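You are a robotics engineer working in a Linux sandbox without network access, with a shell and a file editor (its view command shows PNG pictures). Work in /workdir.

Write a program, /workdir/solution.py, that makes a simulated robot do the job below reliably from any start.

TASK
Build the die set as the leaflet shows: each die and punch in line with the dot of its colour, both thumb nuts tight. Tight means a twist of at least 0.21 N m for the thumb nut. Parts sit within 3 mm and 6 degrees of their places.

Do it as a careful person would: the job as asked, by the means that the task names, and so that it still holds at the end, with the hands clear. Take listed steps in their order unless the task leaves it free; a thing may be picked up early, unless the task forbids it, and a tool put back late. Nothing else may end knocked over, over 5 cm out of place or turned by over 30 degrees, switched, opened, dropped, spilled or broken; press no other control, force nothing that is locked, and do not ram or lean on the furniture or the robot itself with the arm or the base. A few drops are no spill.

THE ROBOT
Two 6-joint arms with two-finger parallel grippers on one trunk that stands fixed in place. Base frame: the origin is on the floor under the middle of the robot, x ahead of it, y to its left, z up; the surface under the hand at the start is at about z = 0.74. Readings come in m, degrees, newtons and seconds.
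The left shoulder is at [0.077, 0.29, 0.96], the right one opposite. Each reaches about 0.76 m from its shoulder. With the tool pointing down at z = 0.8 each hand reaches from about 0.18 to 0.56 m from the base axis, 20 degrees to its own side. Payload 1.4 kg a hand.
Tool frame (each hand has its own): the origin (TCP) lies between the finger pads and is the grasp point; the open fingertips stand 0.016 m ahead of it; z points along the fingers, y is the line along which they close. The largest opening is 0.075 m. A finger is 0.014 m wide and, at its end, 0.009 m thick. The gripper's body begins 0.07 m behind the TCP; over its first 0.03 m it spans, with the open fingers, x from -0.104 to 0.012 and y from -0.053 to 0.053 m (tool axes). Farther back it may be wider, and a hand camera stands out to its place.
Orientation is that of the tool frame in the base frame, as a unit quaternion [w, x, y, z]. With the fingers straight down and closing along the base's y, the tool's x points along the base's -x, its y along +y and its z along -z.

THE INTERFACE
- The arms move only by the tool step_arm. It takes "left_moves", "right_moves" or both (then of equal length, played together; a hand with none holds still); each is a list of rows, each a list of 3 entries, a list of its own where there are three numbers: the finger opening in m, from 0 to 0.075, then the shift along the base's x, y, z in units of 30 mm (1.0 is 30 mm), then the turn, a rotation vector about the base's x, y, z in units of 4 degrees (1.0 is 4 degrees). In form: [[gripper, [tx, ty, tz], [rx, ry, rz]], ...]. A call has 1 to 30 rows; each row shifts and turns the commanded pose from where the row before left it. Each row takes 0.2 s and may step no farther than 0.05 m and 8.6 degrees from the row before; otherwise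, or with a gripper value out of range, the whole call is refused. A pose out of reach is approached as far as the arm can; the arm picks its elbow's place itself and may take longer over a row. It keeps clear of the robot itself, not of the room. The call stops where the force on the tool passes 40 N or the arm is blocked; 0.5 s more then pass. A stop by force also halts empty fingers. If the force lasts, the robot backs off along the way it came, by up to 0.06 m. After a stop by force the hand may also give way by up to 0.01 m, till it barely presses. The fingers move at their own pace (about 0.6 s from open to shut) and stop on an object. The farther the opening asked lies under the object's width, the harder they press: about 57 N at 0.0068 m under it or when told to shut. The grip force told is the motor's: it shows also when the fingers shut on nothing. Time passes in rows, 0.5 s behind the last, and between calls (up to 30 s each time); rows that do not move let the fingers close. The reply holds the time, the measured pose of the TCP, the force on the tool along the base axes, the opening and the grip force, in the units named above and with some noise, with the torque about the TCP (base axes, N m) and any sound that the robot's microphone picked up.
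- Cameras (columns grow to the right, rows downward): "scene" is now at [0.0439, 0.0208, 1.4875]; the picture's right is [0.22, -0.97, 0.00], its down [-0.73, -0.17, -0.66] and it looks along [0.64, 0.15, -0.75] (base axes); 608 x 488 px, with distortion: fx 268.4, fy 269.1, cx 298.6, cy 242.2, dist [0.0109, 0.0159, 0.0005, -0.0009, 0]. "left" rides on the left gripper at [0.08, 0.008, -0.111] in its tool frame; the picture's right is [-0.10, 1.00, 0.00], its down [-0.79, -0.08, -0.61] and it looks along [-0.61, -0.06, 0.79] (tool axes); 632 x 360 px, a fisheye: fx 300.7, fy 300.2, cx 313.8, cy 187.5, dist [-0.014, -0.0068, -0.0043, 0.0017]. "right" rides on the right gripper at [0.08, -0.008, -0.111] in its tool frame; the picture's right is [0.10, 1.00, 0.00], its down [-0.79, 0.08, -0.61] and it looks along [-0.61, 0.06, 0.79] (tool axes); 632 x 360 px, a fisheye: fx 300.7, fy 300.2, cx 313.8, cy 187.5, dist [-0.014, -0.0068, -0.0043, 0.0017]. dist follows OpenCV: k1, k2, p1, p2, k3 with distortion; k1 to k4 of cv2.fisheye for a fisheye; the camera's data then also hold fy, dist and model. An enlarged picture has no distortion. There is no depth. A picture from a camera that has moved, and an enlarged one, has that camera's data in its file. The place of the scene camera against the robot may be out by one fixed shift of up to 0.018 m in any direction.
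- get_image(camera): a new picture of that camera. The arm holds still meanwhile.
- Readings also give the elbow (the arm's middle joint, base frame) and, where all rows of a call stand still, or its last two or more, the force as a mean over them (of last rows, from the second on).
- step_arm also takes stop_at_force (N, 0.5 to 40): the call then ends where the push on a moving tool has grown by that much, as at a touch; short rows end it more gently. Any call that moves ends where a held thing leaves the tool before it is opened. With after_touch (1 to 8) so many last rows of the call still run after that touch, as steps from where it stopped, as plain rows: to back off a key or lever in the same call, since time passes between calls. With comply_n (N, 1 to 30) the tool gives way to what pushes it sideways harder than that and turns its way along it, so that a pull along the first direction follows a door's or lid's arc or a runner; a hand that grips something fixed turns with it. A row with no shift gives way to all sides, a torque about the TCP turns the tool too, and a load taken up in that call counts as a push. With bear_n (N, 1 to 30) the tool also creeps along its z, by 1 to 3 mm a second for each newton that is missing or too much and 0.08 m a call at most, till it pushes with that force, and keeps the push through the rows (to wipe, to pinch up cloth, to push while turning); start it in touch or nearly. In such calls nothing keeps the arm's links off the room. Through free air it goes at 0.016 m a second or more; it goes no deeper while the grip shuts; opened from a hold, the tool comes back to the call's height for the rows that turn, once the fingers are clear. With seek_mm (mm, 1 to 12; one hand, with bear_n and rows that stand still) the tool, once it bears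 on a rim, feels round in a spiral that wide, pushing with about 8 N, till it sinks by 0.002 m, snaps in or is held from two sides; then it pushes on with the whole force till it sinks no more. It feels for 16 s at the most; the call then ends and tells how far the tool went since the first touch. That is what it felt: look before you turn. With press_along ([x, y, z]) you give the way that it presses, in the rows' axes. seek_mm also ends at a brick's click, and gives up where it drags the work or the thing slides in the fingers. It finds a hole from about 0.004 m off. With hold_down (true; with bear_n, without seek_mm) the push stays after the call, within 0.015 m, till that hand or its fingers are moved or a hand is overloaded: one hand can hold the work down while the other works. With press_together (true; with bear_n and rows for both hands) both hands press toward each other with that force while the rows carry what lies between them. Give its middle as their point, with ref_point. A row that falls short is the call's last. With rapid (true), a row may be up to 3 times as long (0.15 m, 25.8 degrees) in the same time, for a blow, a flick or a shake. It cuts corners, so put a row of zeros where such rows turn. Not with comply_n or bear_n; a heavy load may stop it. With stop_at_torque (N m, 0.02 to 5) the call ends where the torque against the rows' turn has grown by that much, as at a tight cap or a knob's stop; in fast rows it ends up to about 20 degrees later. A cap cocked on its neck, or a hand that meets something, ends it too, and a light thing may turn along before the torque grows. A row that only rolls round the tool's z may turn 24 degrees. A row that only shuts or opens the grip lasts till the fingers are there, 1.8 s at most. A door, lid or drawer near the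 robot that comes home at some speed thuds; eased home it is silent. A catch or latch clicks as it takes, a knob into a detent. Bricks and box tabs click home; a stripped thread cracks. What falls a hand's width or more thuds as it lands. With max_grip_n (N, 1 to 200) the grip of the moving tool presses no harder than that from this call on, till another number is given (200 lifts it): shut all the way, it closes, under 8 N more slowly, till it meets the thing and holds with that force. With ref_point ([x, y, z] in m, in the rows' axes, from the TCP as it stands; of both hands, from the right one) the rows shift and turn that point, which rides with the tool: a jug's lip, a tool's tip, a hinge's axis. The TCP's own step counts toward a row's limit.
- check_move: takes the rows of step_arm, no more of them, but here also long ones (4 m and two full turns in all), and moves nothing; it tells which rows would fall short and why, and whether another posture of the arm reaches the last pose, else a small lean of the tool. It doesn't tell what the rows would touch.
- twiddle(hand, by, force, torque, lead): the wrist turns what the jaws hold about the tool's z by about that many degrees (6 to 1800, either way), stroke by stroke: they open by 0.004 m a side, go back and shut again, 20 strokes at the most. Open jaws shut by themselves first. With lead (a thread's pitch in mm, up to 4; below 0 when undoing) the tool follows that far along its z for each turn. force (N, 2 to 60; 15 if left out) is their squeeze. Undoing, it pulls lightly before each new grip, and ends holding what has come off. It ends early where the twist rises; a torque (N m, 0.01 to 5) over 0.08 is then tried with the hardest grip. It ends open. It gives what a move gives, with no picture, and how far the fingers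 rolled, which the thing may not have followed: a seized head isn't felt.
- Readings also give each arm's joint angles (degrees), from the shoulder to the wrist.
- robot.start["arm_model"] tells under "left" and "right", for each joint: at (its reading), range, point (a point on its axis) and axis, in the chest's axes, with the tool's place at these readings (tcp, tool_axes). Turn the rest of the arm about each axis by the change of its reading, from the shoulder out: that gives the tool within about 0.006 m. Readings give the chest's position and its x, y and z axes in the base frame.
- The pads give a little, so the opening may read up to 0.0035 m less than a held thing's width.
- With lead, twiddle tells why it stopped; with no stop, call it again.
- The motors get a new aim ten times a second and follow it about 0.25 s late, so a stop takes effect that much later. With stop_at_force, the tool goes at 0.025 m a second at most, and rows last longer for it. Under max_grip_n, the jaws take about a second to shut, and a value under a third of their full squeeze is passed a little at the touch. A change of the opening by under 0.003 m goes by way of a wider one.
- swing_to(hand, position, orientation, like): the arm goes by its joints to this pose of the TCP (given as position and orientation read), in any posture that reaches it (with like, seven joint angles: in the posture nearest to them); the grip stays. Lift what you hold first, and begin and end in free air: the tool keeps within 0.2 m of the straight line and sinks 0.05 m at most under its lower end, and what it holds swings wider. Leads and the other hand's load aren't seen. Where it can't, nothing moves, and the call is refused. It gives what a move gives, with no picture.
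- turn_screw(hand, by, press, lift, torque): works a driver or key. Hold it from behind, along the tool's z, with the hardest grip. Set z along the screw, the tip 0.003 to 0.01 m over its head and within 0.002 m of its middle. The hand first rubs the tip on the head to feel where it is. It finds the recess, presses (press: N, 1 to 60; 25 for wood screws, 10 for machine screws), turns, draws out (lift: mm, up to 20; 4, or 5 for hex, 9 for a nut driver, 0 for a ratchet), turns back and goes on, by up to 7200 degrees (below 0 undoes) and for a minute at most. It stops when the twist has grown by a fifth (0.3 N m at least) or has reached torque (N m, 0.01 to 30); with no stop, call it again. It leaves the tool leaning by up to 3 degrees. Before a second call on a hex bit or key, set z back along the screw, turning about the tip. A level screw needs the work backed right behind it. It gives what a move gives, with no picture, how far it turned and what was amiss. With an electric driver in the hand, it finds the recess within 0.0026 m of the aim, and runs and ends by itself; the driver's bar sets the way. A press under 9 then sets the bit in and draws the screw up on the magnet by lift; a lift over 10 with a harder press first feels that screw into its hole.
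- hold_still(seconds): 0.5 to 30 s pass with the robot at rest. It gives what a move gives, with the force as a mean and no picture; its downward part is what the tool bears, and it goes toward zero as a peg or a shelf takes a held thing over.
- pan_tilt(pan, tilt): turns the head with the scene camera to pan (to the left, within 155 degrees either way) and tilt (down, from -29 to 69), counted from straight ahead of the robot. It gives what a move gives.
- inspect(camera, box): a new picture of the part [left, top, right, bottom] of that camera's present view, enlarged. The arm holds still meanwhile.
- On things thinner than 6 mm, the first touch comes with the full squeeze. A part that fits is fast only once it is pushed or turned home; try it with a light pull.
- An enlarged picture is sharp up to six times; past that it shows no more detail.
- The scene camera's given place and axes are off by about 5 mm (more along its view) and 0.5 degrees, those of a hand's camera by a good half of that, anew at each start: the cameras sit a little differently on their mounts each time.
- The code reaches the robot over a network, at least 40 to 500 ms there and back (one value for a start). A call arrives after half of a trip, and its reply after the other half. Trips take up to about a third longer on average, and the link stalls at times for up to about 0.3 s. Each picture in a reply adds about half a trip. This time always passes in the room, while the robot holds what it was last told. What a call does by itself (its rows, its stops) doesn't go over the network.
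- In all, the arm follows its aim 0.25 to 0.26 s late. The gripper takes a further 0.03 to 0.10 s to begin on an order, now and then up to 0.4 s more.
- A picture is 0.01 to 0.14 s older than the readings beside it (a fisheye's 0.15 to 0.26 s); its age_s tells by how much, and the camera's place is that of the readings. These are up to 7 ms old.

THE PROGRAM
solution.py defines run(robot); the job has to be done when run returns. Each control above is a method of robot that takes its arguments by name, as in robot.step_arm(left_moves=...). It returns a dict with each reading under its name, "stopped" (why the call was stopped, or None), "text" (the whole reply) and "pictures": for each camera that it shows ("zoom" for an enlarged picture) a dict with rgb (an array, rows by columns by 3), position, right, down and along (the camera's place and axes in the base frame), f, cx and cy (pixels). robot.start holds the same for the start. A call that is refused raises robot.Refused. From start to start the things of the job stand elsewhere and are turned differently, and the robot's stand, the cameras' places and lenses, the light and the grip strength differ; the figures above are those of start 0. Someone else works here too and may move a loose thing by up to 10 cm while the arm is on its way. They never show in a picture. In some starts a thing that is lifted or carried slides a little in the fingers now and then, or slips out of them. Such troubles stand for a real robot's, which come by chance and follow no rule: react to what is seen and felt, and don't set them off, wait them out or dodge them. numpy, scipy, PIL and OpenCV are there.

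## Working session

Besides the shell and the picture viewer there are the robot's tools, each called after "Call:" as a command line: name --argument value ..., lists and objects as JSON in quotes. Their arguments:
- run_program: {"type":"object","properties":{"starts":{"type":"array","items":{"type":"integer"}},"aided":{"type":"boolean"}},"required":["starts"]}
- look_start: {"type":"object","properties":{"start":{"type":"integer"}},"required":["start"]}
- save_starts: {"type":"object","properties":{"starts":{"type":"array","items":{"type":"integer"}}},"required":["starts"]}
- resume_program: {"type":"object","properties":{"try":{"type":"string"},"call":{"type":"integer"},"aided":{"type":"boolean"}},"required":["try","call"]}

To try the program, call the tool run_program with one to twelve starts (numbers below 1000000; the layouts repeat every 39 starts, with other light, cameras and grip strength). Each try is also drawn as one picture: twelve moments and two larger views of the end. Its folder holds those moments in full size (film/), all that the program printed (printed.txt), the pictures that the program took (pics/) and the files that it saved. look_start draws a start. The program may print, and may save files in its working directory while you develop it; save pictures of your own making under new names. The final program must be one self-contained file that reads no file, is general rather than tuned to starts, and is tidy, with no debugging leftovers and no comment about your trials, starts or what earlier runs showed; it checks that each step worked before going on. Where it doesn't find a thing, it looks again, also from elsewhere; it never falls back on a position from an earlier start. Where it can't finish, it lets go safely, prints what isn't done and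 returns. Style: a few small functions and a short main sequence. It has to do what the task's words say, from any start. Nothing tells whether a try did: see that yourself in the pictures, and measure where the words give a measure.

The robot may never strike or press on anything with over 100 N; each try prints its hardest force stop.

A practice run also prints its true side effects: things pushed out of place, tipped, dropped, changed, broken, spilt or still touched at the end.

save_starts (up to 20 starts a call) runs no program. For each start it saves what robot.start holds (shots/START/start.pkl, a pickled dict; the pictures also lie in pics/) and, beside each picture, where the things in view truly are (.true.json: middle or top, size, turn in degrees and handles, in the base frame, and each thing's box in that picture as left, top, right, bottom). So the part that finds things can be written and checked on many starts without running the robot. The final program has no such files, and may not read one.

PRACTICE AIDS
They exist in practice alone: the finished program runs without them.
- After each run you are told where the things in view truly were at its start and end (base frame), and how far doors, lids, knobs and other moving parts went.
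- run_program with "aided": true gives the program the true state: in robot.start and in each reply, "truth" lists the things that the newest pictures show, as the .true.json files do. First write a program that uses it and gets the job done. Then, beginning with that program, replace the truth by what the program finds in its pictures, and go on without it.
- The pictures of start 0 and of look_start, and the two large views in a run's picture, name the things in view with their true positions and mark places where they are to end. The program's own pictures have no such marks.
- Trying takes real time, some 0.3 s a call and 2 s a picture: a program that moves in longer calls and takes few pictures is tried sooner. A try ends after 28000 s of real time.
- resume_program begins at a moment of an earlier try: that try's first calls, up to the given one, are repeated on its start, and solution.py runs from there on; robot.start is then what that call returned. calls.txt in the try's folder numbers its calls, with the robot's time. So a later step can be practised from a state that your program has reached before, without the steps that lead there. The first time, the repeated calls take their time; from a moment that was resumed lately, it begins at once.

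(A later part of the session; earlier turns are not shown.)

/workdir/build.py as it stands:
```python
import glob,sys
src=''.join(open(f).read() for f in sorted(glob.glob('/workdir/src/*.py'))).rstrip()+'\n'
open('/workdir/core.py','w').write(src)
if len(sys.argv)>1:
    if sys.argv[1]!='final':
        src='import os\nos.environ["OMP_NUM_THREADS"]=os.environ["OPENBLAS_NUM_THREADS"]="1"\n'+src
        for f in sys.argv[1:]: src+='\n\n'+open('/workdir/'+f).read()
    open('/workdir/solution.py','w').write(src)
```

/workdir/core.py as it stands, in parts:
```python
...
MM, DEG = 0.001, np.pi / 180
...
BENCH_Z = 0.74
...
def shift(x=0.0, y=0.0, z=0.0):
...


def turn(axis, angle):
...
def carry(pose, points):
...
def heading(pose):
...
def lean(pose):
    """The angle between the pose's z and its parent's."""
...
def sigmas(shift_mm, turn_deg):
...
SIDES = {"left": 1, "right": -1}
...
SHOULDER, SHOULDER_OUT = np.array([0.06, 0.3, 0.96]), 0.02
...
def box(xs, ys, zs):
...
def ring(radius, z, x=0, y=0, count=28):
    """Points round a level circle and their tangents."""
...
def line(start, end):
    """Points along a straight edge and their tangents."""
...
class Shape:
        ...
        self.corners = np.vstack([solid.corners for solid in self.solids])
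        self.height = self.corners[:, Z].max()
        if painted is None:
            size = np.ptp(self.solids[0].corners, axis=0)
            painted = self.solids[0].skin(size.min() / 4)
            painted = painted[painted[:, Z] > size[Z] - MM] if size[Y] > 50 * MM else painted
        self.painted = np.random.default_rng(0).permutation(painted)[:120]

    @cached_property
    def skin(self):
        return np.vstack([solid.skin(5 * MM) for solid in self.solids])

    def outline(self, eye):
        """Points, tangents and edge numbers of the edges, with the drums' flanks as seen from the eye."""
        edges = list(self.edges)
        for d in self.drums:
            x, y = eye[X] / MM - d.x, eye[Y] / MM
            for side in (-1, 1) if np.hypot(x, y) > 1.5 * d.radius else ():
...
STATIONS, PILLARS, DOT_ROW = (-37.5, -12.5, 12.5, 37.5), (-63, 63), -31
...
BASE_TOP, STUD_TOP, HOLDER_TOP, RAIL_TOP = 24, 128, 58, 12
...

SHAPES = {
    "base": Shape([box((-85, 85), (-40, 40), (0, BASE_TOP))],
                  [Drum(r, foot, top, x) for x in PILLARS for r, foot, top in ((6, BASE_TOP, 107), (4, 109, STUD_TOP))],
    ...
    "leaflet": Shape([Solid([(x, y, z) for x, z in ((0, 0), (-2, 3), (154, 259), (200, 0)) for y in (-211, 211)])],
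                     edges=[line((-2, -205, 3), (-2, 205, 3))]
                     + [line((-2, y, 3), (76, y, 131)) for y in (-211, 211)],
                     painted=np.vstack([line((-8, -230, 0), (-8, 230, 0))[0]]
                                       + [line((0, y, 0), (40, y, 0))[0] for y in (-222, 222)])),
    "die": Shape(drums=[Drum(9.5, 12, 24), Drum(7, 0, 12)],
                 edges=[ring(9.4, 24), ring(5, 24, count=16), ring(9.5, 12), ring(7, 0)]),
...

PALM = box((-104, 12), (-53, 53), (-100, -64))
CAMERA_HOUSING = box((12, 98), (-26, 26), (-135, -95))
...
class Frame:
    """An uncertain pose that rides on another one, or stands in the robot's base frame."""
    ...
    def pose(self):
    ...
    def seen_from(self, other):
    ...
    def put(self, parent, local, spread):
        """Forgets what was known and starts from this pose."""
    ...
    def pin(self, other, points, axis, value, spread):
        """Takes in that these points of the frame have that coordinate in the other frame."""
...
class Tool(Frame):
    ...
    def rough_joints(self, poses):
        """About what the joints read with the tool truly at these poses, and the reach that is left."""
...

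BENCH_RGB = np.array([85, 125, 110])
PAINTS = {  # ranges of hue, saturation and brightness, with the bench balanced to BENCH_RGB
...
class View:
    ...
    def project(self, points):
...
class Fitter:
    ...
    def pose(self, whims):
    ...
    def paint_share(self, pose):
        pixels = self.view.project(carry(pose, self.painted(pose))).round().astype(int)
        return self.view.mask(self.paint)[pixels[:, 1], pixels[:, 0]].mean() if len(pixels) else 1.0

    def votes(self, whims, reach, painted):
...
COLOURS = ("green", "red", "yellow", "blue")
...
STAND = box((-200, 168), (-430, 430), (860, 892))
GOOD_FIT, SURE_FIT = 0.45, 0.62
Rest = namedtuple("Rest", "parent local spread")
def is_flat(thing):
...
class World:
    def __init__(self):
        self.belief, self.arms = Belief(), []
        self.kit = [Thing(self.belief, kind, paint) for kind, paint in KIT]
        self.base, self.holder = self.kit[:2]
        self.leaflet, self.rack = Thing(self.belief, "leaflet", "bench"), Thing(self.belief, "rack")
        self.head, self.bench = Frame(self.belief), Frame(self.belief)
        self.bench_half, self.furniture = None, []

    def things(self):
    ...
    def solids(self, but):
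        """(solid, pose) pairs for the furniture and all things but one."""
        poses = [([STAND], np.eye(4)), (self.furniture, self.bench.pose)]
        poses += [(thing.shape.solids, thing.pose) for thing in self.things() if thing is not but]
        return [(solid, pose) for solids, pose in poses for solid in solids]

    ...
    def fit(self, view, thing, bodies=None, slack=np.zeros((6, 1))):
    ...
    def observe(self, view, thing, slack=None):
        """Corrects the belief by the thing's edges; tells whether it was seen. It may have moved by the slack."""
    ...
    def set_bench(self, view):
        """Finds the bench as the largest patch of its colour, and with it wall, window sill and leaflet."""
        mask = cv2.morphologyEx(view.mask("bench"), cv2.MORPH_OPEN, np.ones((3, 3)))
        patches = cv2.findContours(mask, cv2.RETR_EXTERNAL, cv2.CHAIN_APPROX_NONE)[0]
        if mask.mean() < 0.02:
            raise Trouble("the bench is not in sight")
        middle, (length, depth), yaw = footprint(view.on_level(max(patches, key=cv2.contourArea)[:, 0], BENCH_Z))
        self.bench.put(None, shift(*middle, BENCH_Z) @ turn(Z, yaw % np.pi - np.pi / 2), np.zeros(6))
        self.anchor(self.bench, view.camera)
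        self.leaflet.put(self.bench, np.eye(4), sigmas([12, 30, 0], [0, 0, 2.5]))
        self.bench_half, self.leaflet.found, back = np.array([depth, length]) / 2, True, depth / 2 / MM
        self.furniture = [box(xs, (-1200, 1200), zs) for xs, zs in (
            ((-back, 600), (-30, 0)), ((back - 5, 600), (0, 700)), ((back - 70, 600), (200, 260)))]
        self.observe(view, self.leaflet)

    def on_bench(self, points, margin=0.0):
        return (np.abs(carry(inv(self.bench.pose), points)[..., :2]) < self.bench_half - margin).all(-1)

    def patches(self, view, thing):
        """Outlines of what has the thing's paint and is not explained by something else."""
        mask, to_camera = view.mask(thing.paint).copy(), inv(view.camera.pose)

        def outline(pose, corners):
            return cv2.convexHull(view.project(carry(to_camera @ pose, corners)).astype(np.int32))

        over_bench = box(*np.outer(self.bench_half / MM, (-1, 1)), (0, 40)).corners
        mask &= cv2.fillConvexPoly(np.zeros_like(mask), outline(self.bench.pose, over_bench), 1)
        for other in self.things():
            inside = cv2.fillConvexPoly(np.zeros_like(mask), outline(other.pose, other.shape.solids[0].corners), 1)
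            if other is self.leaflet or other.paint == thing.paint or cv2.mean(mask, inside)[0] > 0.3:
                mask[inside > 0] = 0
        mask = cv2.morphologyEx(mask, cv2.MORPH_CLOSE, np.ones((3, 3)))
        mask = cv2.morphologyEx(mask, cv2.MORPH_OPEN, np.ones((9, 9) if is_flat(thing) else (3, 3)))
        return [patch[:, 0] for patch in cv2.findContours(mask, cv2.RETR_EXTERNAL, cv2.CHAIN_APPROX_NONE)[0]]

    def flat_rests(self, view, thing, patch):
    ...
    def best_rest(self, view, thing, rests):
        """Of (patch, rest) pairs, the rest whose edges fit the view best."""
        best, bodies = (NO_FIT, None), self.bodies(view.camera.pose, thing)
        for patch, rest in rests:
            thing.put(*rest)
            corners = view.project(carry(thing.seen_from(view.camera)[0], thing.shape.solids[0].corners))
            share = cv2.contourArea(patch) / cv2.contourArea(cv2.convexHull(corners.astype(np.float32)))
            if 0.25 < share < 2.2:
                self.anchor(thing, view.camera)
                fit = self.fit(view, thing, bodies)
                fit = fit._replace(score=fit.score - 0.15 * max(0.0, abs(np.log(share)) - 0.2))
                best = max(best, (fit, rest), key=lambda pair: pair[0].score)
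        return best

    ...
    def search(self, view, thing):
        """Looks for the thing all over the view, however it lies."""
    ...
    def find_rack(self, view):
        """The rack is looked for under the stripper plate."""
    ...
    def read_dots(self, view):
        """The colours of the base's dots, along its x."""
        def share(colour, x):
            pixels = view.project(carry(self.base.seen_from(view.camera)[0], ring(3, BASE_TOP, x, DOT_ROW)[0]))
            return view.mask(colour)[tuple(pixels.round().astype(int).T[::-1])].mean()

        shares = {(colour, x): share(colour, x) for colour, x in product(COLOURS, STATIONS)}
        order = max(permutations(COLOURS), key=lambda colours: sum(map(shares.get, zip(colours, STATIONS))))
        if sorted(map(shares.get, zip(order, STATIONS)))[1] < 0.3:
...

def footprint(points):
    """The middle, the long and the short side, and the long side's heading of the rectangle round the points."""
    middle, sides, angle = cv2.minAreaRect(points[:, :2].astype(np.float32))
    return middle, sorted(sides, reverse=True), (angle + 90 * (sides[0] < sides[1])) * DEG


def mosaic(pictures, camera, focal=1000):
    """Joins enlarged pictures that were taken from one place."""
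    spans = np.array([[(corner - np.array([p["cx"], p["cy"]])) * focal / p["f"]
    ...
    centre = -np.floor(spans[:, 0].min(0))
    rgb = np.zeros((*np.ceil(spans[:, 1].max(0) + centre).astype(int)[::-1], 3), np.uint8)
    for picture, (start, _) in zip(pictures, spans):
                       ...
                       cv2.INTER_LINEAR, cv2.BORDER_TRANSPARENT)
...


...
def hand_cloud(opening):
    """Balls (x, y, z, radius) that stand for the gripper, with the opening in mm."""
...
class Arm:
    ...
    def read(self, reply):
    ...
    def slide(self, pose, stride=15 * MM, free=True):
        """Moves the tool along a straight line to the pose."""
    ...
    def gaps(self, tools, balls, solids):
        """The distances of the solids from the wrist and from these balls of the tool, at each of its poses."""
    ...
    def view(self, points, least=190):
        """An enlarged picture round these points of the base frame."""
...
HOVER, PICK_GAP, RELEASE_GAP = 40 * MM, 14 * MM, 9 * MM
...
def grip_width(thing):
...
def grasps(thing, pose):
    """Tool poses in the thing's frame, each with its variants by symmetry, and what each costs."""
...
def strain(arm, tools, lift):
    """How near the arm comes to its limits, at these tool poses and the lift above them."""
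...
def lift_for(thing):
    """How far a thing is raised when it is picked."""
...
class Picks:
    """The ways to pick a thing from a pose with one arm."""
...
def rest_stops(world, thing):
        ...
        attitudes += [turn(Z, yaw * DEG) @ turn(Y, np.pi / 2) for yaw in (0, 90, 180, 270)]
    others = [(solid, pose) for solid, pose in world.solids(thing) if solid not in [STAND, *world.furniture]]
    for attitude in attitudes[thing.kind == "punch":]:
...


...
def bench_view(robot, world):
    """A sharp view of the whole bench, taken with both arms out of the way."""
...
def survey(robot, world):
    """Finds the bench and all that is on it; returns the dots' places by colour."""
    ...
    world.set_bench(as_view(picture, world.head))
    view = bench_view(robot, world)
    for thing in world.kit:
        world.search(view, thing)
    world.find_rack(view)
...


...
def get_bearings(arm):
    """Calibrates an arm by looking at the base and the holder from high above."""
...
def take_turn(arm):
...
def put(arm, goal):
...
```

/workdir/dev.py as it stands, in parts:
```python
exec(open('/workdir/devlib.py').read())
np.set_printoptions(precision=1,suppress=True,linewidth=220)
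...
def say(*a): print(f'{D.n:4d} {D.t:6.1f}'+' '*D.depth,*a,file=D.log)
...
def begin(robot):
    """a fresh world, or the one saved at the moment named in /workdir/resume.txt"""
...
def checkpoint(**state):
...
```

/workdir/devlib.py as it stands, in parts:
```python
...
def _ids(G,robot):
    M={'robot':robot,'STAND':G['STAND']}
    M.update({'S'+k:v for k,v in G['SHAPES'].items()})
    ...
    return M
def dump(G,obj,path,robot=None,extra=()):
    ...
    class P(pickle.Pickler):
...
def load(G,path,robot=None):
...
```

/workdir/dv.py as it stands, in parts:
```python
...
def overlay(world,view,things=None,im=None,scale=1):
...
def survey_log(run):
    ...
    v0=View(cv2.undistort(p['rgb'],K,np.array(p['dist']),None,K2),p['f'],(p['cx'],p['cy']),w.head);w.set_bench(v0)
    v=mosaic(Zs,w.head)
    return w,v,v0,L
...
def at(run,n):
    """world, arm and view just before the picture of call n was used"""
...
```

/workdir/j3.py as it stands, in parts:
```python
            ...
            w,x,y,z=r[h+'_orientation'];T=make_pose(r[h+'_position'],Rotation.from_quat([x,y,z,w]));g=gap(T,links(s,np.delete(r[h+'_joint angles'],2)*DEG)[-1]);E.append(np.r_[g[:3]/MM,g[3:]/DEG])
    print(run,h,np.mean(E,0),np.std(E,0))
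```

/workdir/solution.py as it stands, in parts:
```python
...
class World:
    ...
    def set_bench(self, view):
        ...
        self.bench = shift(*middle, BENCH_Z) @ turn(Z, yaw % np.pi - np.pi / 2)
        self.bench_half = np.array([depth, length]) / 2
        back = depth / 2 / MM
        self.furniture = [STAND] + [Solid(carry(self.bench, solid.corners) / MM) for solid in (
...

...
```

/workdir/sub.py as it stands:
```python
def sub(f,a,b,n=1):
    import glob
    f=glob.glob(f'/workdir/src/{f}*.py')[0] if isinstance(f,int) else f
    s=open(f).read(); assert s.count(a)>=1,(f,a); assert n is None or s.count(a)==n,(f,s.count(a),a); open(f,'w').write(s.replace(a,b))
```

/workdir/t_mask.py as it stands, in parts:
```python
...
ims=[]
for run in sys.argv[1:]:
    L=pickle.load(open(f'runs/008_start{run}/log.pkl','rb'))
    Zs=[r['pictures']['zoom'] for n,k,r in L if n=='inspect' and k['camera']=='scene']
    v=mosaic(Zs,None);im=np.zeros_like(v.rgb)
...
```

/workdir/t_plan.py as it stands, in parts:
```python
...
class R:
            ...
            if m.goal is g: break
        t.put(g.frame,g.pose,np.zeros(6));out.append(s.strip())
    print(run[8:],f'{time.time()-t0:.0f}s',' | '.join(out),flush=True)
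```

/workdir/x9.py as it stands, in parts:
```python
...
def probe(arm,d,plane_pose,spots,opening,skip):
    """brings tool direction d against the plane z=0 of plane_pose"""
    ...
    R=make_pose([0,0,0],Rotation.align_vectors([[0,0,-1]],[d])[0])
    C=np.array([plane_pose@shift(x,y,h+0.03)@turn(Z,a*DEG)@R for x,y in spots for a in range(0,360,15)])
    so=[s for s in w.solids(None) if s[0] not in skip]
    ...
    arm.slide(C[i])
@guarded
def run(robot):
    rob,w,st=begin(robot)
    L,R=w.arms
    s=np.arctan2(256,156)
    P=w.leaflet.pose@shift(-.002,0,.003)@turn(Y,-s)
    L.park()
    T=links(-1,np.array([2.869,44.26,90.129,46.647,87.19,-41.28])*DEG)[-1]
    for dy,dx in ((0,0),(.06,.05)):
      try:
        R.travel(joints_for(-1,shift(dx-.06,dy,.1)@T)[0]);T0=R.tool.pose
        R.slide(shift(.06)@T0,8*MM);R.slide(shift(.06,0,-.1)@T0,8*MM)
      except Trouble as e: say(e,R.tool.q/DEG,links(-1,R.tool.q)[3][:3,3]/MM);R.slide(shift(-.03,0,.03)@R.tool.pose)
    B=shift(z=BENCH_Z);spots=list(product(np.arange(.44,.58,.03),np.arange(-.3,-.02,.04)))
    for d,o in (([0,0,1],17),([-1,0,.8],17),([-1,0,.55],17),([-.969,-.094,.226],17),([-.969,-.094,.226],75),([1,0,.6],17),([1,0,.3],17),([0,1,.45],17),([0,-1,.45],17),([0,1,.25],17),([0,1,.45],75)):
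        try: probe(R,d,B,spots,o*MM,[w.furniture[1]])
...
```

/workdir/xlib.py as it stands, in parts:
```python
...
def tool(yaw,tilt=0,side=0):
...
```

View /workdir/tmp/a.png

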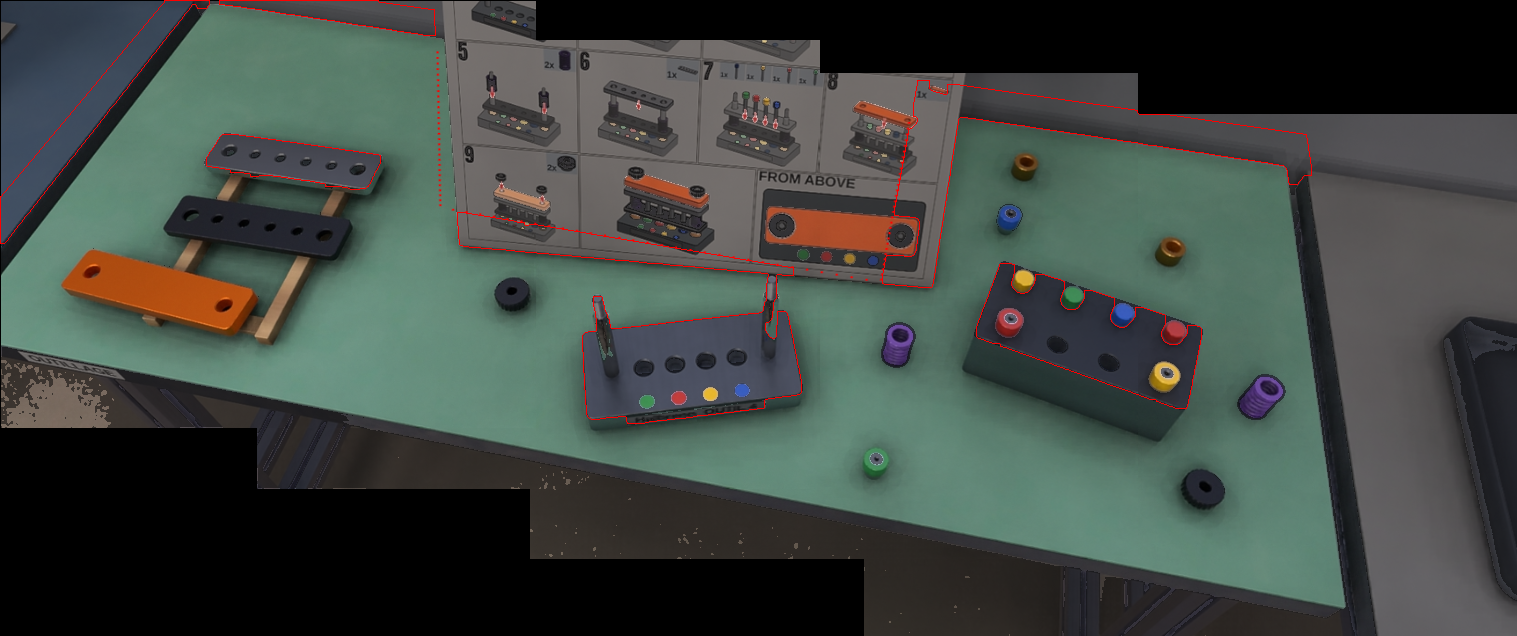

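```bash
cd /workdir && python3 - <<'E'
from sub import sub
sub(20,'''SHAPES = {
''','''def leaflet_border(margin):
    """Points that lie the margin outside the leaflet's foot and its lower sides."""
    y = 211 + margin
    return np.vstack([line((-2 - margin, -y, 3), (-2 - margin, y, 3))[0]]
                     + [line((4, side, 13), (58, side, 101))[0] for side in (-y, y)])


SHAPES = {
''')
sub(20,'''                     edges=[line((-2, -205, 3), (-2, 205, 3))]
                     + [line((-2, y, 3), (76, y, 131)) for y in (-211, 211)],
                     painted=np.vstack([line((-8, -230, 0), (-8, 230, 0))[0]]
                                       + [line((0, y, 0), (40, y, 0))[0] for y in (-222, 222)])),
''','''                     edges=[line((-2, -205, 3), (-2, 205, 3))]
                     + [line((-2, y, 3), (76, y, 131)) for y in (-211, 211)], painted=leaflet_border(9)),
''')
sub(50,'''        self.leaflet.put(self.bench, np.eye(4), sigmas([12, 30, 0], [0, 0, 2.5]))
        self.bench_half, self.leaflet.found, back = np.array([depth, length]) / 2, True, depth / 2 / MM
''','''        self.bench_half, back = np.array([depth, length]) / 2, depth / 2 / MM
''')
sub(50,'''(200, 260)))]
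        self.observe(view, self.leaflet)
''','''(200, 260)))]

    def find_leaflet(self, view):
        """The leaflet stands where its border has the bench's colour outside, but not inside."""
        x, y, yaw = np.meshgrid(np.arange(-60, 61, 8), np.arange(-140, 141, 8), np.arange(-12, 13, 2))
        poses = (shift(x * MM, y * MM) @ turn(Z, yaw * DEG)).reshape(-1, 4, 4)
        seen = inv(view.camera.pose) @ self.bench.pose @ poses
        outside, inside = (view.share("bench", carry(seen, leaflet_border(margin))) for margin in (7, -7))
        self.leaflet.put(self.bench, poses[(outside - inside).argmax()], sigmas([5, 6, 0], [0, 0, 1.2]))
        self.leaflet.found = True
        self.observe(view, self.leaflet)
''')
sub(50,'and with it wall, window sill and leaflet."""','and with it the wall and the window sill."""')
sub(40,'''    @cached_property
    def ridges''','''    def share(self, paint, points):
        """The share of these points, or of each set of them, that is seen on that paint."""
        pixels = np.clip(self.project(points).round().astype(int), 0, self.size - 1)
        return self.mask(paint)[pixels[..., 1], pixels[..., 0]].mean(-1)

    @cached_property
    def ridges''')
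sub(40,'''        pixels = self.view.project(carry(pose, self.painted(pose))).round().astype(int)
        return self.view.mask(self.paint)[pixels[:, 1], pixels[:, 0]].mean() if len(pixels) else 1.0
''','''        points = self.painted(pose)
        return self.view.share(self.paint, carry(pose, points)) if len(points) else 1.0
''')
sub(50,'''        def share(colour, x):
            pixels = view.project(carry(self.base.seen_from(view.camera)[0], ring(3, BASE_TOP, x, DOT_ROW)[0]))
            return view.mask(colour)[tuple(pixels.round().astype(int).T[::-1])].mean()

        shares = {(colour, x): share(colour, x) for colour, x in product(COLOURS, STATIONS)}
''','''        base = self.base.seen_from(view.camera)[0]
        shares = {(colour, x): view.share(colour, carry(base, ring(3, BASE_TOP, x, DOT_ROW)[0]))
                  for colour, x in product(COLOURS, STATIONS)}
''')
sub(50,'''        mask = cv2.morphologyEx(mask, cv2.MORPH_CLOSE, np.ones((3, 3)))
        mask = cv2.morphologyEx(mask, cv2.MORPH_OPEN, np.ones((9, 9) if is_flat(thing) else (3, 3)))
        return [patch[:, 0] for patch in cv2.findContours(mask, cv2.RETR_EXTERNAL, cv2.CHAIN_APPROX_NONE)[0]]
''','''        cv2.drawContours(mask, contours(cv2.morphologyEx(mask, cv2.MORPH_CLOSE, np.ones((3, 3)))), -1, 1, cv2.FILLED)
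        brush = cv2.getStructuringElement(cv2.MORPH_ELLIPSE, (17, 17) if is_flat(thing) else (3, 3))
        return contours(cv2.morphologyEx(mask, cv2.MORPH_OPEN, brush))
''')
sub(50,'''        patches = cv2.findContours(mask, cv2.RETR_EXTERNAL, cv2.CHAIN_APPROX_NONE)[0]
''','')
sub(50,'max(patches, key=cv2.contourArea)[:, 0]','max(contours(mask), key=cv2.contourArea)')
sub(50,'''def footprint(points):''','''def contours(mask):
    return [patch[:, 0] for patch in cv2.findContours(mask, cv2.RETR_EXTERNAL, cv2.CHAIN_APPROX_NONE)[0]]


def footprint(points):''')
sub(50,'if 0.25 < share < 2.2:','if 0.25 < share < 2.2 and self.on_bench(thing.pose[None, :3, 3], 20 * MM * is_flat(thing)):')
sub(80,'''    view = bench_view(robot, world)
    for thing in world.kit:''','''    view = bench_view(robot, world)
    world.find_leaflet(view)
    for thing in world.kit:''')
sub('dv.py',"v=mosaic(Zs,w.head)","v=mosaic(Zs,w.head);w.find_leaflet(v)")
E
cat > t_survey.py <<'E'
from dv import *
for run in sys.argv[1:] or sorted(glob.glob('runs/008_*')):
    t0=time.time();w,v,v0,L=survey_log(run);T=L[0][2]['truth'];out=[f'{w.fit(v,w.leaflet).score:.2f}']
    for t in w.kit:
        f=w.search(v,t);c=carry(t.pose,np.array([[0,0,t.shape.height/2]]))[0]
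        M=[np.array(a['centre'])-c for a in T if a['name']==str(t) or t.kind=='base' and 'base' in a['name']]
        e=min(M,key=norm) if M else None
        if f.score<.7 or (M and norm(e)>.025) or lean(t.pose)>.1: out.append(f"{t.paint[:3]}{t.kind[:3]} {f.score:.2f}"+(f'({norm(e)*1000:.0f})' if M else '')+('' if lean(t.pose)<.05 else f' L{lean(t.pose)/DEG:.0f}'))
    w.find_rack(v);P=inv(w.bench.pose)@w.leaflet.pose
    print(run[8:],P[:2,3],round(heading(P)/DEG,1),w.rack.found,''.join(c[0] for c in w.read_dots(v)),f'{time.time()-t0:.1f}s',' '.join(out))
E
python3 build.py; python3 t_survey.py
```

```text
_start0 [-0.02  -0.042] 7.5 True gryb 5.5s 0.70 gredie 0.68(8)
_start10 [-0.002  0.013] -0.0 True gryb 5.6s 0.98
_start11 [-0.001  0.008] 0.1 True gryb 4.9s 1.00 oratop 0.67(9) L5
_start12 [-0.     0.005] 0.3 True gryb 5.2s 0.95 oratop 0.63(17) L3
_start13 [-0.    0.01] -0.0 True gryb 6.3s 0.99 oratop 0.89(10) L6
_start16 [0.002 0.007] -1.6 True gryb 5.6s 0.98
_start18 [-0.002  0.01 ] -0.0 True gryb 5.9s 1.00
_start2 [-0.     0.012] -0.3 True gryb 14.4s 1.00 blanut 0.54 L89
_start3 [-0.002 -0.036] 0.1 True gryb 6.2s 1.00 oratop 0.78(11) L17
_start5 [-0.    0.01] -0.0 True gryb 6.1s 0.98
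_start7 [-0.002  0.009] -0.1 True gryb 6.2s 0.93 oratop 0.73(5) L24 grepun 0.69(1)
_start9 [-0.001  0.01 ] -0.1 True gryb 6.0s 1.00
```

```bash
cd /workdir && cat >> dv.py <<'E'
class _R:
    def __init__(s,st): s.start=st
def true_world(s):
    import os
    f=f'/workdir/tmp/w{s}.pkl'
    if os.path.exists(f): return load(vars(_core),f)
    w,v,v0,L=survey_log(f'/workdir/runs/008_start{s}');T=L[0][2]['truth']
    for t in w.kit: w.search(v,t)
    w.find_rack(v);w.arms=[Arm(_R(L[0][2]),w,h) for h in SIDES]
    for t in w.kit:
        m=[0,0,t.shape.height/2];c=carry(t.pose,np.array([m]))[0]
        M=[np.array(a['centre']) for a in T if a['name']==str(t) or t.kind=='base' and 'base' in a['name']]
        if M:
            e=min(M,key=lambda e:norm(e-c))
            if norm(e-c)<.04:
                for k in(X,Y): t.pin(None,[m],k,e[k],.001)
    for a in w.arms: a.robot=None;a.lens=None
    dump(vars(_core),w,f);return w
E
python3 - <<'E'
from sub import sub
sub('t_plan.py','''for run in sys.argv[1:] or sorted(glob.glob('runs/008_*')):
    w,v,v0,L=survey_log(run)
    for t in w.kit: w.search(v,t)
    w.find_rack(v);w.arms=[Arm(R(L[0][2]),w,h) for h in SIDES];out=[];t0=time.time()
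''','''for run in sys.argv[1:]:
    w=true_world(run);out=[];t0=time.time()
''')
sub('t_plan.py',"print(run[8:],","print(run,")
sub('t_plan.py',"out.append(s.strip())","out+=[s.strip()]*(k>0 or 'FAIL' in s or m.cost>9)")
E
cat > tp.sh <<'E'
export OMP_NUM_THREADS=1; (python3 t_plan.py 0 2 3 5 7 9 > tmp/p1.txt &  python3 t_plan.py 10 11 12 13 16 18 > tmp/p2.txt; wait); cat tmp/p1.txt tmp/p2.txt
E
bash tp.sh; python3 - <<'E'
import sys;sys.path.insert(0,'/workdir')
from dv import *
w,v,v0,L=survey_log('runs/008_start2')
for t in w.kit: w.search(v,t)
cv2.imwrite('tmp/a.png',cv2.resize(overlay(w,v),None,fx=.7,fy=.7,interpolation=cv2.INTER_AREA))
E
```

```text
Traceback (most recent call last):
  File "/workdir/t_plan.py", line 27, in <module>
    t.put(g.frame,g.pose,np.zeros(6));out+=[s.strip()]*(k>0 or 'FAIL' in s or m.cost>9)
                                           ~~~~~~~~~~~^^~~~~~~~~~~~~~~~~~~~~~~~~~~~~~~~
TypeError: can't multiply sequence by non-int of type 'numpy.bool'
Traceback (most recent call last):
  File "/workdir/t_plan.py", line 27, in <module>
    t.put(g.frame,g.pose,np.zeros(6));out+=[s.strip()]*(k>0 or 'FAIL' in s or m.cost>9)
                                           ~~~~~~~~~~~^^~~~~~~~~~~~~~~~~~~~~~~~~~~~~~~~
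TypeError: can't multiply sequence by non-int of type 'numpy.bool'
```

View /workdir/tmp/a.png

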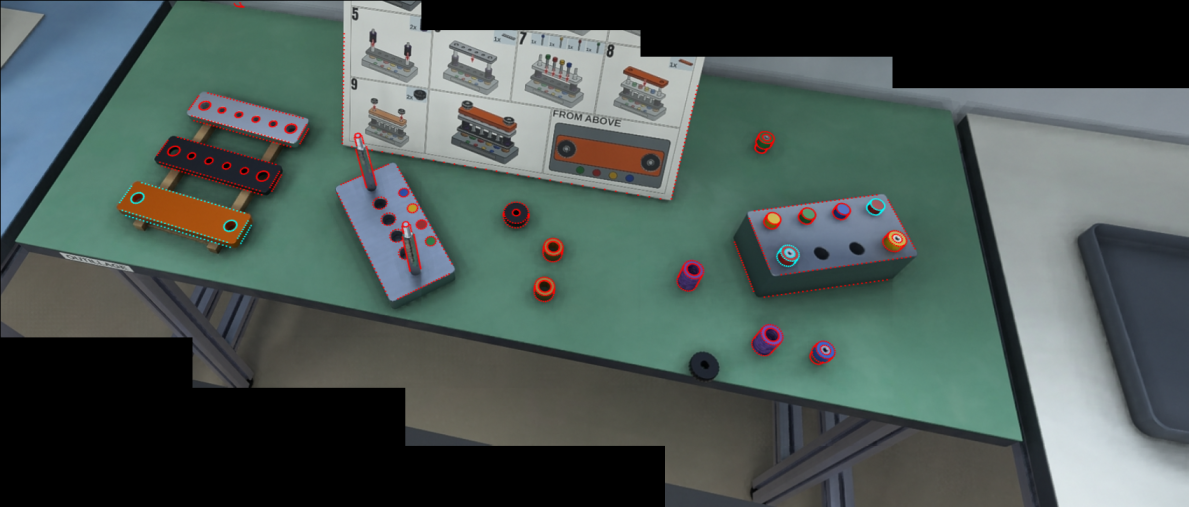

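```bash
cd /workdir && python3 - <<'E'
from sub import sub
sub(50,'''        brush = cv2.getStructuringElement(cv2.MORPH_ELLIPSE, (17, 17) if is_flat(thing) else (3, 3))
        return contours(cv2.morphologyEx(mask, cv2.MORPH_OPEN, brush))
''','''        brush = 17 if is_flat(thing) else 13 if thing.paint == "black" else 3
        return contours(cv2.morphologyEx(mask, cv2.MORPH_OPEN, cv2.getStructuringElement(cv2.MORPH_ELLIPSE, [brush] * 2)))
''')
sub(50,'rgb = np.zeros((*np.ceil(spans[:, 1].max(0) + centre).astype(int)[::-1], 3), np.uint8)','rgb = np.full((*np.ceil(spans[:, 1].max(0) + centre).astype(int)[::-1], 3), UNPAINTED, np.uint8)')
sub(40,'BENCH_RGB = np.array([85, 125, 110])','BENCH_RGB, UNPAINTED = np.array([85, 125, 110]), (200, 0, 140)')
sub('t_plan.py',"*(k>0 or 'FAIL' in s or m.cost>9)","*bool(k>0 or 'FAIL' in s or m.cost>9)")
E
python3 build.py; rm tmp/w*.pkl; python3 t_survey.py runs/008_start2; bash tp.sh
```

```text
_start2 [-0.     0.012] -0.3 True gryb 6.7s 1.00 blanut 0.62
0 19s reddie:r20c11 l-20c7h7 | yeldie:r10c12 l28c9h7 | bludie:r42c13 l-10c7h7 | brospa:r42c10h15 | brospa:FAIL | grepun:r42c12 | redpun:r35c11 | yelpun:r35c10 | blupun:r-45c13
2 23s gredie:r35c8 l-10c4 | reddie:r10c10 l-20c7h7 | yeldie:r10c12 l28c9h7 | bludie:r0c9 l-10c7h7 | grepun:r35c10 | redpun:r35c11 | yelpun:r42c12 | blupun:r48c14
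3 11s yeldie:l28c10h7 | bludie:l20c10 l-10c7h7
5 13s gredie:FAIL | yeldie:r10c13 l-30c10h5 | brospa:r35c10 l0c3h30 | brospa:r42c10 | purspr:r35c5 l0c1 | grepun:l35c9 | redpun:l48c13 | blupun:l42c12
7 18s gredie:r0c6 l-10c4 | yeldie:l-30c11h5 | bludie:r0c9 l-10c7h7 | brospa:r48c10 l0c3h30 | purspr:l48c10
9 15s reddie:r28c10h7 | yeldie:r0c12 l28c9h7 | purspr:r54c8 l0c1 | blanut:FAIL
10 9s yeldie:r28c10h7
11 20s reddie:r10c10 l-20c7h7 | yeldie:r10c12 l28c9h7 | bludie:r0c9 l-10c7h7 | purspr:FAIL | grepun:r42c12 | redpun:r42c12 | yelpun:r35c11h3 | blupun:r48c15h3 | blanut:FAIL
12 13s gredie:FAIL | reddie:l28c10h7 | yeldie:l28c13h7 | bludie:r48c13 l-10c7h7 | purspr:r35c5 l0c2 | purspr:r48c9 | redpun:l35c10
13 20s gredie:r10c7 l-10c5 | reddie:r20c12 l28c9h7 | yeldie:r10c13 l28c9h7 | bludie:r10c9 l-10c7h7 | purspr:r20c4 l0c2 | grepun:r48c17h3 | redpun:r42c16h4 | yelpun:r48c15h3 | blupun:r54c18h1 | blanut:FAIL
16 37s reddie:l28c10h7 | yeldie:r10c44 r0c42 l0c42 | bludie:r0c10 l-10c7h7 | brospa:l42c11h15 | purspr:r28c5 l0c2 | silpun:FAIL
18 18s gredie:r48c9 l-10c4 | yeldie:l-30c13h7 | bludie:r10c9 l-10c7h7 | redpun:l42c11 | blupun:l35c10 | blanut:r-30c6 l0c1
```

```bash
cd /workdir && cat > t_why.py <<'E'
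from dv import *
def why(s,name,idx=None):
    w=true_world(s)
    for t in [t for t in w.kit if name in str(t)]:
        names=[('stand',STAND,np.eye(4))]+[(n,f,w.bench.pose) for n,f in zip(('bench','wall','sill'),w.furniture)]+[(str(o),so,o.pose) for o in w.things() if o is not t for so in o.shape.solids if not(o.kind in('die',) and t.kind!='die')]
        for arm in w.arms:
            V,own=grasps(t,t.pose);T=(t.pose@V);st=strain(arm,T,lift_for(t));ok=np.argwhere(np.isfinite(st))
            if not len(ok): continue
            if len(Picks(arm,t,t.pose,w.solids(t)).costs): continue
            Ts=T[ok[:,0],ok[:,1]];B=hand_cloud(round((grip_width(t)+PICK_GAP)/MM))
            G=np.array([arm.gaps(Ts,B,[(so,p)]).min(1) for n,so,p in names]);best=np.argsort(-G.min(0))[:4]
            print(s,t,t.pose[:3,3],arm.name,'r',round(norm(t.pose[:2,3]-SHOULDER[:2]*[1,arm.side]),3),len(ok),'holder',(inv(w.holder.pose)@t.pose)[:2,3])
            for b in best: 
                g=V[ok[b,0],0];print('    tilt',round(np.degrees(np.arcsin(-g[2,0]))),'roll',round(np.degrees(np.arcsin(g[2,1]))),'q',(arm.tool.rough_joints(Ts[b])[0]/DEG).round(),[(names[k][0],round(G[k,b]*1000)) for k in np.argsort(G[:,b])[:3]])
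for a in sys.argv[1:]: why(*a.split(':'))
E
python3 t_why.py 0:spacer "5:green die" 9:nut 11:spring 11:nut "12:green die" 13:nut "16:punch plate"
```

```text
0 bronze spacer [ 0.721 -0.112  0.74 ] right r 0.688 8 holder [ 0.091 -0.196]
    tilt 54 roll 0 q [ 11.  80.  38.  11.  67. -18.] [('bench', -6), ('sill', 9), ('bronze spacer', 15)]
    tilt 54 roll 0 q [ 13.  76.  47.   4.  77. -10.] [('bench', -6), ('silver holder', 5), ('blue punch', 22)]
    tilt 48 roll 0 q [15. 82. 31. 19. 87. -3.] [('silver holder', -8), ('bench', 5), ('green punch', 6)]
    tilt 54 roll 0 q [15. 75. 50.  1. 86. -3.] [('silver holder', -10), ('bench', -6), ('green punch', 4)]
5 green die [ 0.661 -0.078  0.74 ] left r 0.71 1 holder [ 0.007 -0.193]
    tilt 54 roll 0 q [32. 84. 29. 13. 91.  1.] [('bench leaflet', -22), ('bench', 4), ('silver holder', 14)]
5 green die [ 0.661 -0.078  0.74 ] right r 0.64 26 holder [ 0.007 -0.193]
    tilt 54 roll 0 q [ 14.  66.  66.   0.  62. -22.] [('silver holder', -4), ('sill', 2), ('bench', 4)]
    tilt 42 roll 0 q [20. 68. 53. 16. 91.  1.] [('silver holder', -4), ('blue punch', -2), ('green punch', 0)]
    tilt 42 roll 0 q [ 25.  76.  37.  31. 113.  28.] [('silver holder', -5), ('bench leaflet', -1), ('yellow punch', 1)]
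    tilt 42 roll 0 q [19. 69. 52. 17. 83. -8.] [('sill', -5), ('blue punch', -5), ('silver holder', -4)]
9 black nut [ 0.566 -0.208  0.74 ] right r 0.515 169 holder [ 0.003 -0.114]
    tilt -30 roll 0 q [-4. 64. 67. 45. 60. 97.] [('sill', 0), ('silver holder', 4), ('bench', 7)]
    tilt 48 roll 0 q [  0.  50.  93.   8.  50. -49.] [('silver holder', -4), ('sill', 4), ('bench', 7)]
    tilt 28 roll 0 q [11. 50. 85. 17. 95. 10.] [('sill', -4), ('silver holder', 2), ('bench', 7)]
    tilt 28 roll 0 q [10. 50. 86. 16. 90.  0.] [('sill', -5), ('silver holder', 2), ('bench', 7)]
11 purple spring [ 0.683 -0.165  0.74 ] right r 0.637 27 holder [ 0.05 -0.16]
    tilt 54 roll 0 q [ 19.  66.  65.   3. 120.  25.] [('bench leaflet', -20), ('silver holder', -7), ('bench', 7)]
    tilt 42 roll 0 q [14. 68. 53. 18. 99. 10.] [('sill', -23), ('silver holder', -21), ('yellow punch', -3)]
    tilt 42 roll 0 q [13. 67. 55. 16. 91.  2.] [('sill', -24), ('silver holder', -21), ('yellow punch', -6)]
    tilt 42 roll 0 q [ 16.  70.  48.  22. 106.  19.] [('sill', -25), ('silver holder', -21), ('bench leaflet', -5)]
11 black nut [ 0.648 -0.225  0.74 ] right r 0.593 56 holder [-0.008 -0.122]
    tilt -45 roll 0 q [ -8.  84.  35.  49.  46. 107.] [('silver holder', -7), ('bench', -7), ('sill', 7)]
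    tilt 54 roll 0 q [ -2.  62.  74.   4.  50. -37.] [('silver holder', -13), ('bench', -4), ('sill', 0)]
    tilt 48 roll 0 q [ -0.  63.  67.  15.  55. -39.] [('sill', -14), ('silver holder', -11), ('red punch', 2)]
    tilt 35 roll 0 q [ 8. 62. 64. 19. 94.  6.] [('silver holder', -14), ('sill', -14), ('blue punch', 0)]
12 green die [ 0.699 -0.084  0.74 ] right r 0.674 12 holder [-0.07  -0.218]
    tilt 54 roll 0 q [ 13.  78.  40.  14.  60. -25.] [('bench leaflet', -2), ('bench', 4), ('sill', 8)]
    tilt 54 roll 0 q [ 14.  73.  52.   5.  69. -16.] [('bench leaflet', -9), ('bench', 4), ('wall', 25)]
    tilt 54 roll 0 q [16. 70. 57. -1. 79. -8.] [('bench leaflet', -14), ('bench', 4), ('silver holder', 10)]
    tilt 48 roll 0 q [ 15.  79.  34.  21.  71. -18.] [('bench leaflet', -18), ('sill', 9), ('bench', 14)]
13 black nut [ 0.654 -0.185  0.74 ] right r 0.605 47 holder [ 0.088 -0.089]
    tilt 28 roll 0 q [11. 76. 34. 42. 90.  0.] [('silver holder', 2), ('bench', 7), ('sill', 8)]
    tilt 35 roll 0 q [ 13.  67.  54.  26. 103.  19.] [('silver holder', 0), ('yellow punch', 4), ('bench', 7)]
    tilt 35 roll 0 q [12. 66. 57. 23. 97.  9.] [('silver holder', 0), ('bench', 7), ('yellow punch', 7)]
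    tilt 35 roll 0 q [ 14.  70.  48.  32. 109.  29.] [('silver holder', -1), ('yellow punch', 0), ('bench', 7)]
16 silver punch plate [0.638 0.577 0.751] left r 0.64 13 holder [ 0.548 -0.238]
    tilt 45 roll -17 q [-21.  81.  31.  34. 130.  66.] [('bench leaflet', -39), ('bench', 2), ('black stripper plate', 6)]
    tilt -19 roll 17 q [ -15.   80.   32.   48.  106. -104.] [('bench leaflet', -49), ('None rack', 0), ('bench', 3)]
    tilt 33 roll -17 q [-19.  77.  35.  42. 119.  71.] [('bench leaflet', -49), ('bench', 2), ('None rack', 5)]
    tilt -29 roll 17 q [ -14.   82.   32.   43.  116. -103.] [('bench leaflet', -50), ('None rack', 0), ('bench', 3)]
```

```bash
cd /workdir && python3 - <<'E'
import sys;sys.path.insert(0,'/workdir')
from dv import *
for n in (30,32):
    w,arm,v=at('019',n);C=v.camera.pose
    # profile along a vertical line at the sill plane x=.565,y=-.26
    z=np.arange(.62,1.06,.0005);P=np.c_[0*z+.565,0*z-.262,z];uv=v.project(carry(inv(C),P)).astype(np.float32)
    g=cv2.remap(v.image,uv[:,None],None,cv2.INTER_LINEAR)[:,0].mean(1);d=np.gradient(g)
    pk=[i for i in range(2,len(z)-2) if abs(d[i])>.45 and abs(d[i])==np.abs(d[max(i-8,0):i+8]).max()]
    print(n,C[:3,3],[(round(z[i],4),round(float(d[i]),1)) for i in pk])
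E
```

```text
30 [ 0.255 -0.26   0.903] [(np.float64(0.6945), 55.7), (np.float64(0.7045), 0.7), (np.float64(0.7095), -0.5), (np.float64(0.734), 0.6), (np.float64(0.745), -0.7), (np.float64(0.758), -0.7), (np.float64(0.7705), 6.4), (np.float64(0.782), 2.5), (np.float64(0.8875), -0.7), (np.float64(0.892), -0.9), (np.float64(0.9035), -0.7), (np.float64(0.9155), -1.3), (np.float64(0.9325), -1.8), (np.float64(0.9425), 9.2), (np.float64(0.9525), 8.4), (np.float64(0.9985), 8.6), (np.float64(1.0565), -48.4)]
32 [ 0.27  -0.258  1.205] [(np.float64(0.83), -2.0), (np.float64(0.8365), 3.0), (np.float64(0.8425), 2.1), (np.float64(0.848), 1.8), (np.float64(0.9595), 7.6), (np.float64(1.003), 4.0), (np.float64(1.01), -2.2), (np.float64(1.0235), -1.1), (np.float64(1.03), -1.1), (np.float64(1.037), -4.5), (np.float64(1.043), 20.2)]
```

```bash
cd /workdir && python3 - <<'E'
from sub import sub
sub(50,'''        self.bench_half, back = np.array([depth, length]) / 2, depth / 2 / MM
        self.furniture = [box(xs, (-1200, 1200), zs) for xs, zs in (
            ((-back, 600), (-30, 0)), ((back - 5, 600), (0, 700)), ((back - 70, 600), (200, 260)))]
''','''        self.bench_half = np.array([depth, length]) / 2
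''')
sub(50,'''        self.head, self.bench = Frame(self.belief), Frame(self.belief)
        self.bench_half, self.furniture = None, []
''','''        self.head, self.bench, self.bench_half = Frame(self.belief), Frame(self.belief), None
''')
sub(50,"(self.furniture, self.bench.pose)]","(FURNITURE, self.bench.pose)][:1 + (self.bench_half is not None)]")
sub(50,'''GOOD_FIT, SURE_FIT''','''FURNITURE = [box(xs, (-1200, 1200), zs) for xs, zs in (  # about the bench's middle: its top, the wall, the window sill
    ((-225, 600), (-30, 0)), ((230, 600), (0, 700)), ((160, 600), (211, 261)))]
GOOD_FIT, SURE_FIT''')
sub(50,'''"""Finds the bench as the largest patch of its colour, and with it the wall and the window sill."""''','''"""Finds the bench as the largest patch of its colour."""''')
sub(70,"[STAND, *world.furniture]","[STAND, *FURNITURE]")
sub(20,"PALM = box((-104, 12), (-53, 53), (-100, -64))","PALM = box((-104, 12), (-53, 53), (-100, -70))")
sub('t_why.py','w.furniture','FURNITURE')
sub('devlib.py',"M={'robot':robot,'STAND':G['STAND']}","M={'robot':robot,'STAND':G['STAND']}")
s=open('x9.py').read();s=s[:s.index('@guarded')]
s=s.replace("C=np.array([plane_pose@shift(x,y,h+0.03)@turn(Z,a*DEG)@R for x,y in spots for a in range(0,360,15)])","C=np.array([plane_pose@shift(x,y,h+0.03)@turn(Z,a*DEG)@R for x,y in spots for a in range(0,360,15)]);C=C[w.on_bench(carry(C,CAMERA_HOUSING.corners),.01).all(1)]")
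s=s.replace("[:150]","[:600]").replace(">=0.024",">=0.02")
open('x9.py','w').write(s+'''@guarded
def run(robot):
    rob,w,st=begin(robot)
    dots=survey(rob,w);say(dots)
    for arm in w.arms:
        take_turn(arm);get_bearings(arm)
    checkpoint(dots=dots,i=0)
    L,R=w.arms
    B=shift(z=BENCH_Z);spots=list(product(np.arange(.4,.66,.04),np.arange(-.4,.7,.04)))
    for d in ([1,0,.62],[1,0,.45],[1,0,.2],[1,.6,.4],[1,-.6,.4]):
      for arm in(L,):
        take_turn(arm)
        try: probe(arm,d,B,spots,17*MM,[FURNITURE[0]])
        except Trouble as e: say(e);arm.slide(shift(-.03,0,.03)@arm.tool.pose)
''')
E
python3 build.py dev.py x9.py
```

```text
(no output)
```

Call:
run_program --starts '[13]' --aided true

```text
start 13: the program ran to its end; ended at 157 s after 74 calls; force stops 0; side effects: none; picture: runs/020_start13/film.png
truly, at the start (base frame, m): die set base middle [0.491, 0.184, 0.804], turned 97.0 degrees; green die middle [0.377, -0.227, 0.752], turned -106.0 degrees; green punch middle [0.58, -0.245, 0.777], turned -96.0 degrees; red die middle [0.541, -0.2, 0.798], turned -96.0 degrees; red punch middle [0.571, -0.325, 0.777], turned -96.0 degrees; yellow die middle [0.527, -0.32, 0.798], turned -96.0 degrees; yellow punch middle [0.584, -0.205, 0.777], turned -96.0 degrees; blue die middle [0.452, -0.423, 0.752], turned -103.0 degrees; blue punch middle [0.575, -0.285, 0.777], turned -96.0 degrees; black stripper plate middle [0.488, 0.429, 0.756], turned -77.0 degrees; silver punch plate middle [0.561, 0.447, 0.757], turned -77.0 degrees; orange top plate middle [0.385, 0.447, 0.758], turned 95.0 degrees; bronze spacer middle [0.391, 0.164, 0.748], turned -172.0 degrees; purple spring middle [0.423, -0.254, 0.756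], turned 111.0 degrees; bronze spacer middle [0.376, 0.106, 0.748], turned -146.0 degrees; purple spring middle [0.544, -0.405, 0.756], turned -111.0 degrees
truly, at the end (base frame, m): die set base middle [0.491, 0.184, 0.804], turned 97.0 degrees; green die middle [0.377, -0.227, 0.752], turned -106.0 degrees; green punch middle [0.58, -0.245, 0.777], turned -96.0 degrees; red die middle [0.541, -0.2, 0.798], turned -96.0 degrees; red punch middle [0.571, -0.325, 0.777], turned -96.0 degrees; yellow die middle [0.527, -0.32, 0.798], turned -96.0 degrees; yellow punch middle [0.584, -0.205, 0.777], turned -96.0 degrees; blue die middle [0.452, -0.423, 0.752], turned -103.0 degrees; blue punch middle [0.575, -0.285, 0.777], turned -96.0 degrees; black stripper plate middle [0.488, 0.429, 0.756], turned -77.0 degrees; silver punch plate middle [0.561, 0.447, 0.757], turned -77.0 degrees; orange top plate middle [0.385, 0.447, 0.758], turned 95.0 degrees; bronze spacer middle [0.391, 0.164, 0.748], turned -172.0 degrees; purple spring middle [0.423, -0.254, 0.756], turned 111.0 degrees; bronze spacer middle [0.376, 0.106, 0.748], turned -146.0 degrees; purple spring middle [0.544, -0.405, 0.756], turned -111.0 degrees
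cpu 20
```

```bash
cd /workdir && cut -c1-200 runs/020_start13/dev.log | grep "PROBE\|!!\|no pose\|CHECK\|Error\|MISS" | head -60
```

```text
  16   29.5 MISS silver punch plate 0.39 d [0. 0. 0. 0. 0. 0.] sd[2.2 1.1 2.3] f641
  27   54.6 CHECKPOINT 27
  37   77.7 PROBE [85.1 -0.1 52.5] open 17 model 33.6 found 25.0 over 5.8
  46   97.3 PROBE [91.2  0.1 41. ] open 17 model 50.5 found 41.4 over 5.0
  55  116.3 PROBE [98.3 -0.  18.2] open 17 model 79.0 found 80.3 over 8.8
  64  135.5 PROBE [81.  48.7 32.7] open 17 model 61.0 found 48.1 over 0.8
  73  154.7 PROBE [ 81.  -48.8  32.5] open 17 model 61.1 found 46.2 over -1.2
```

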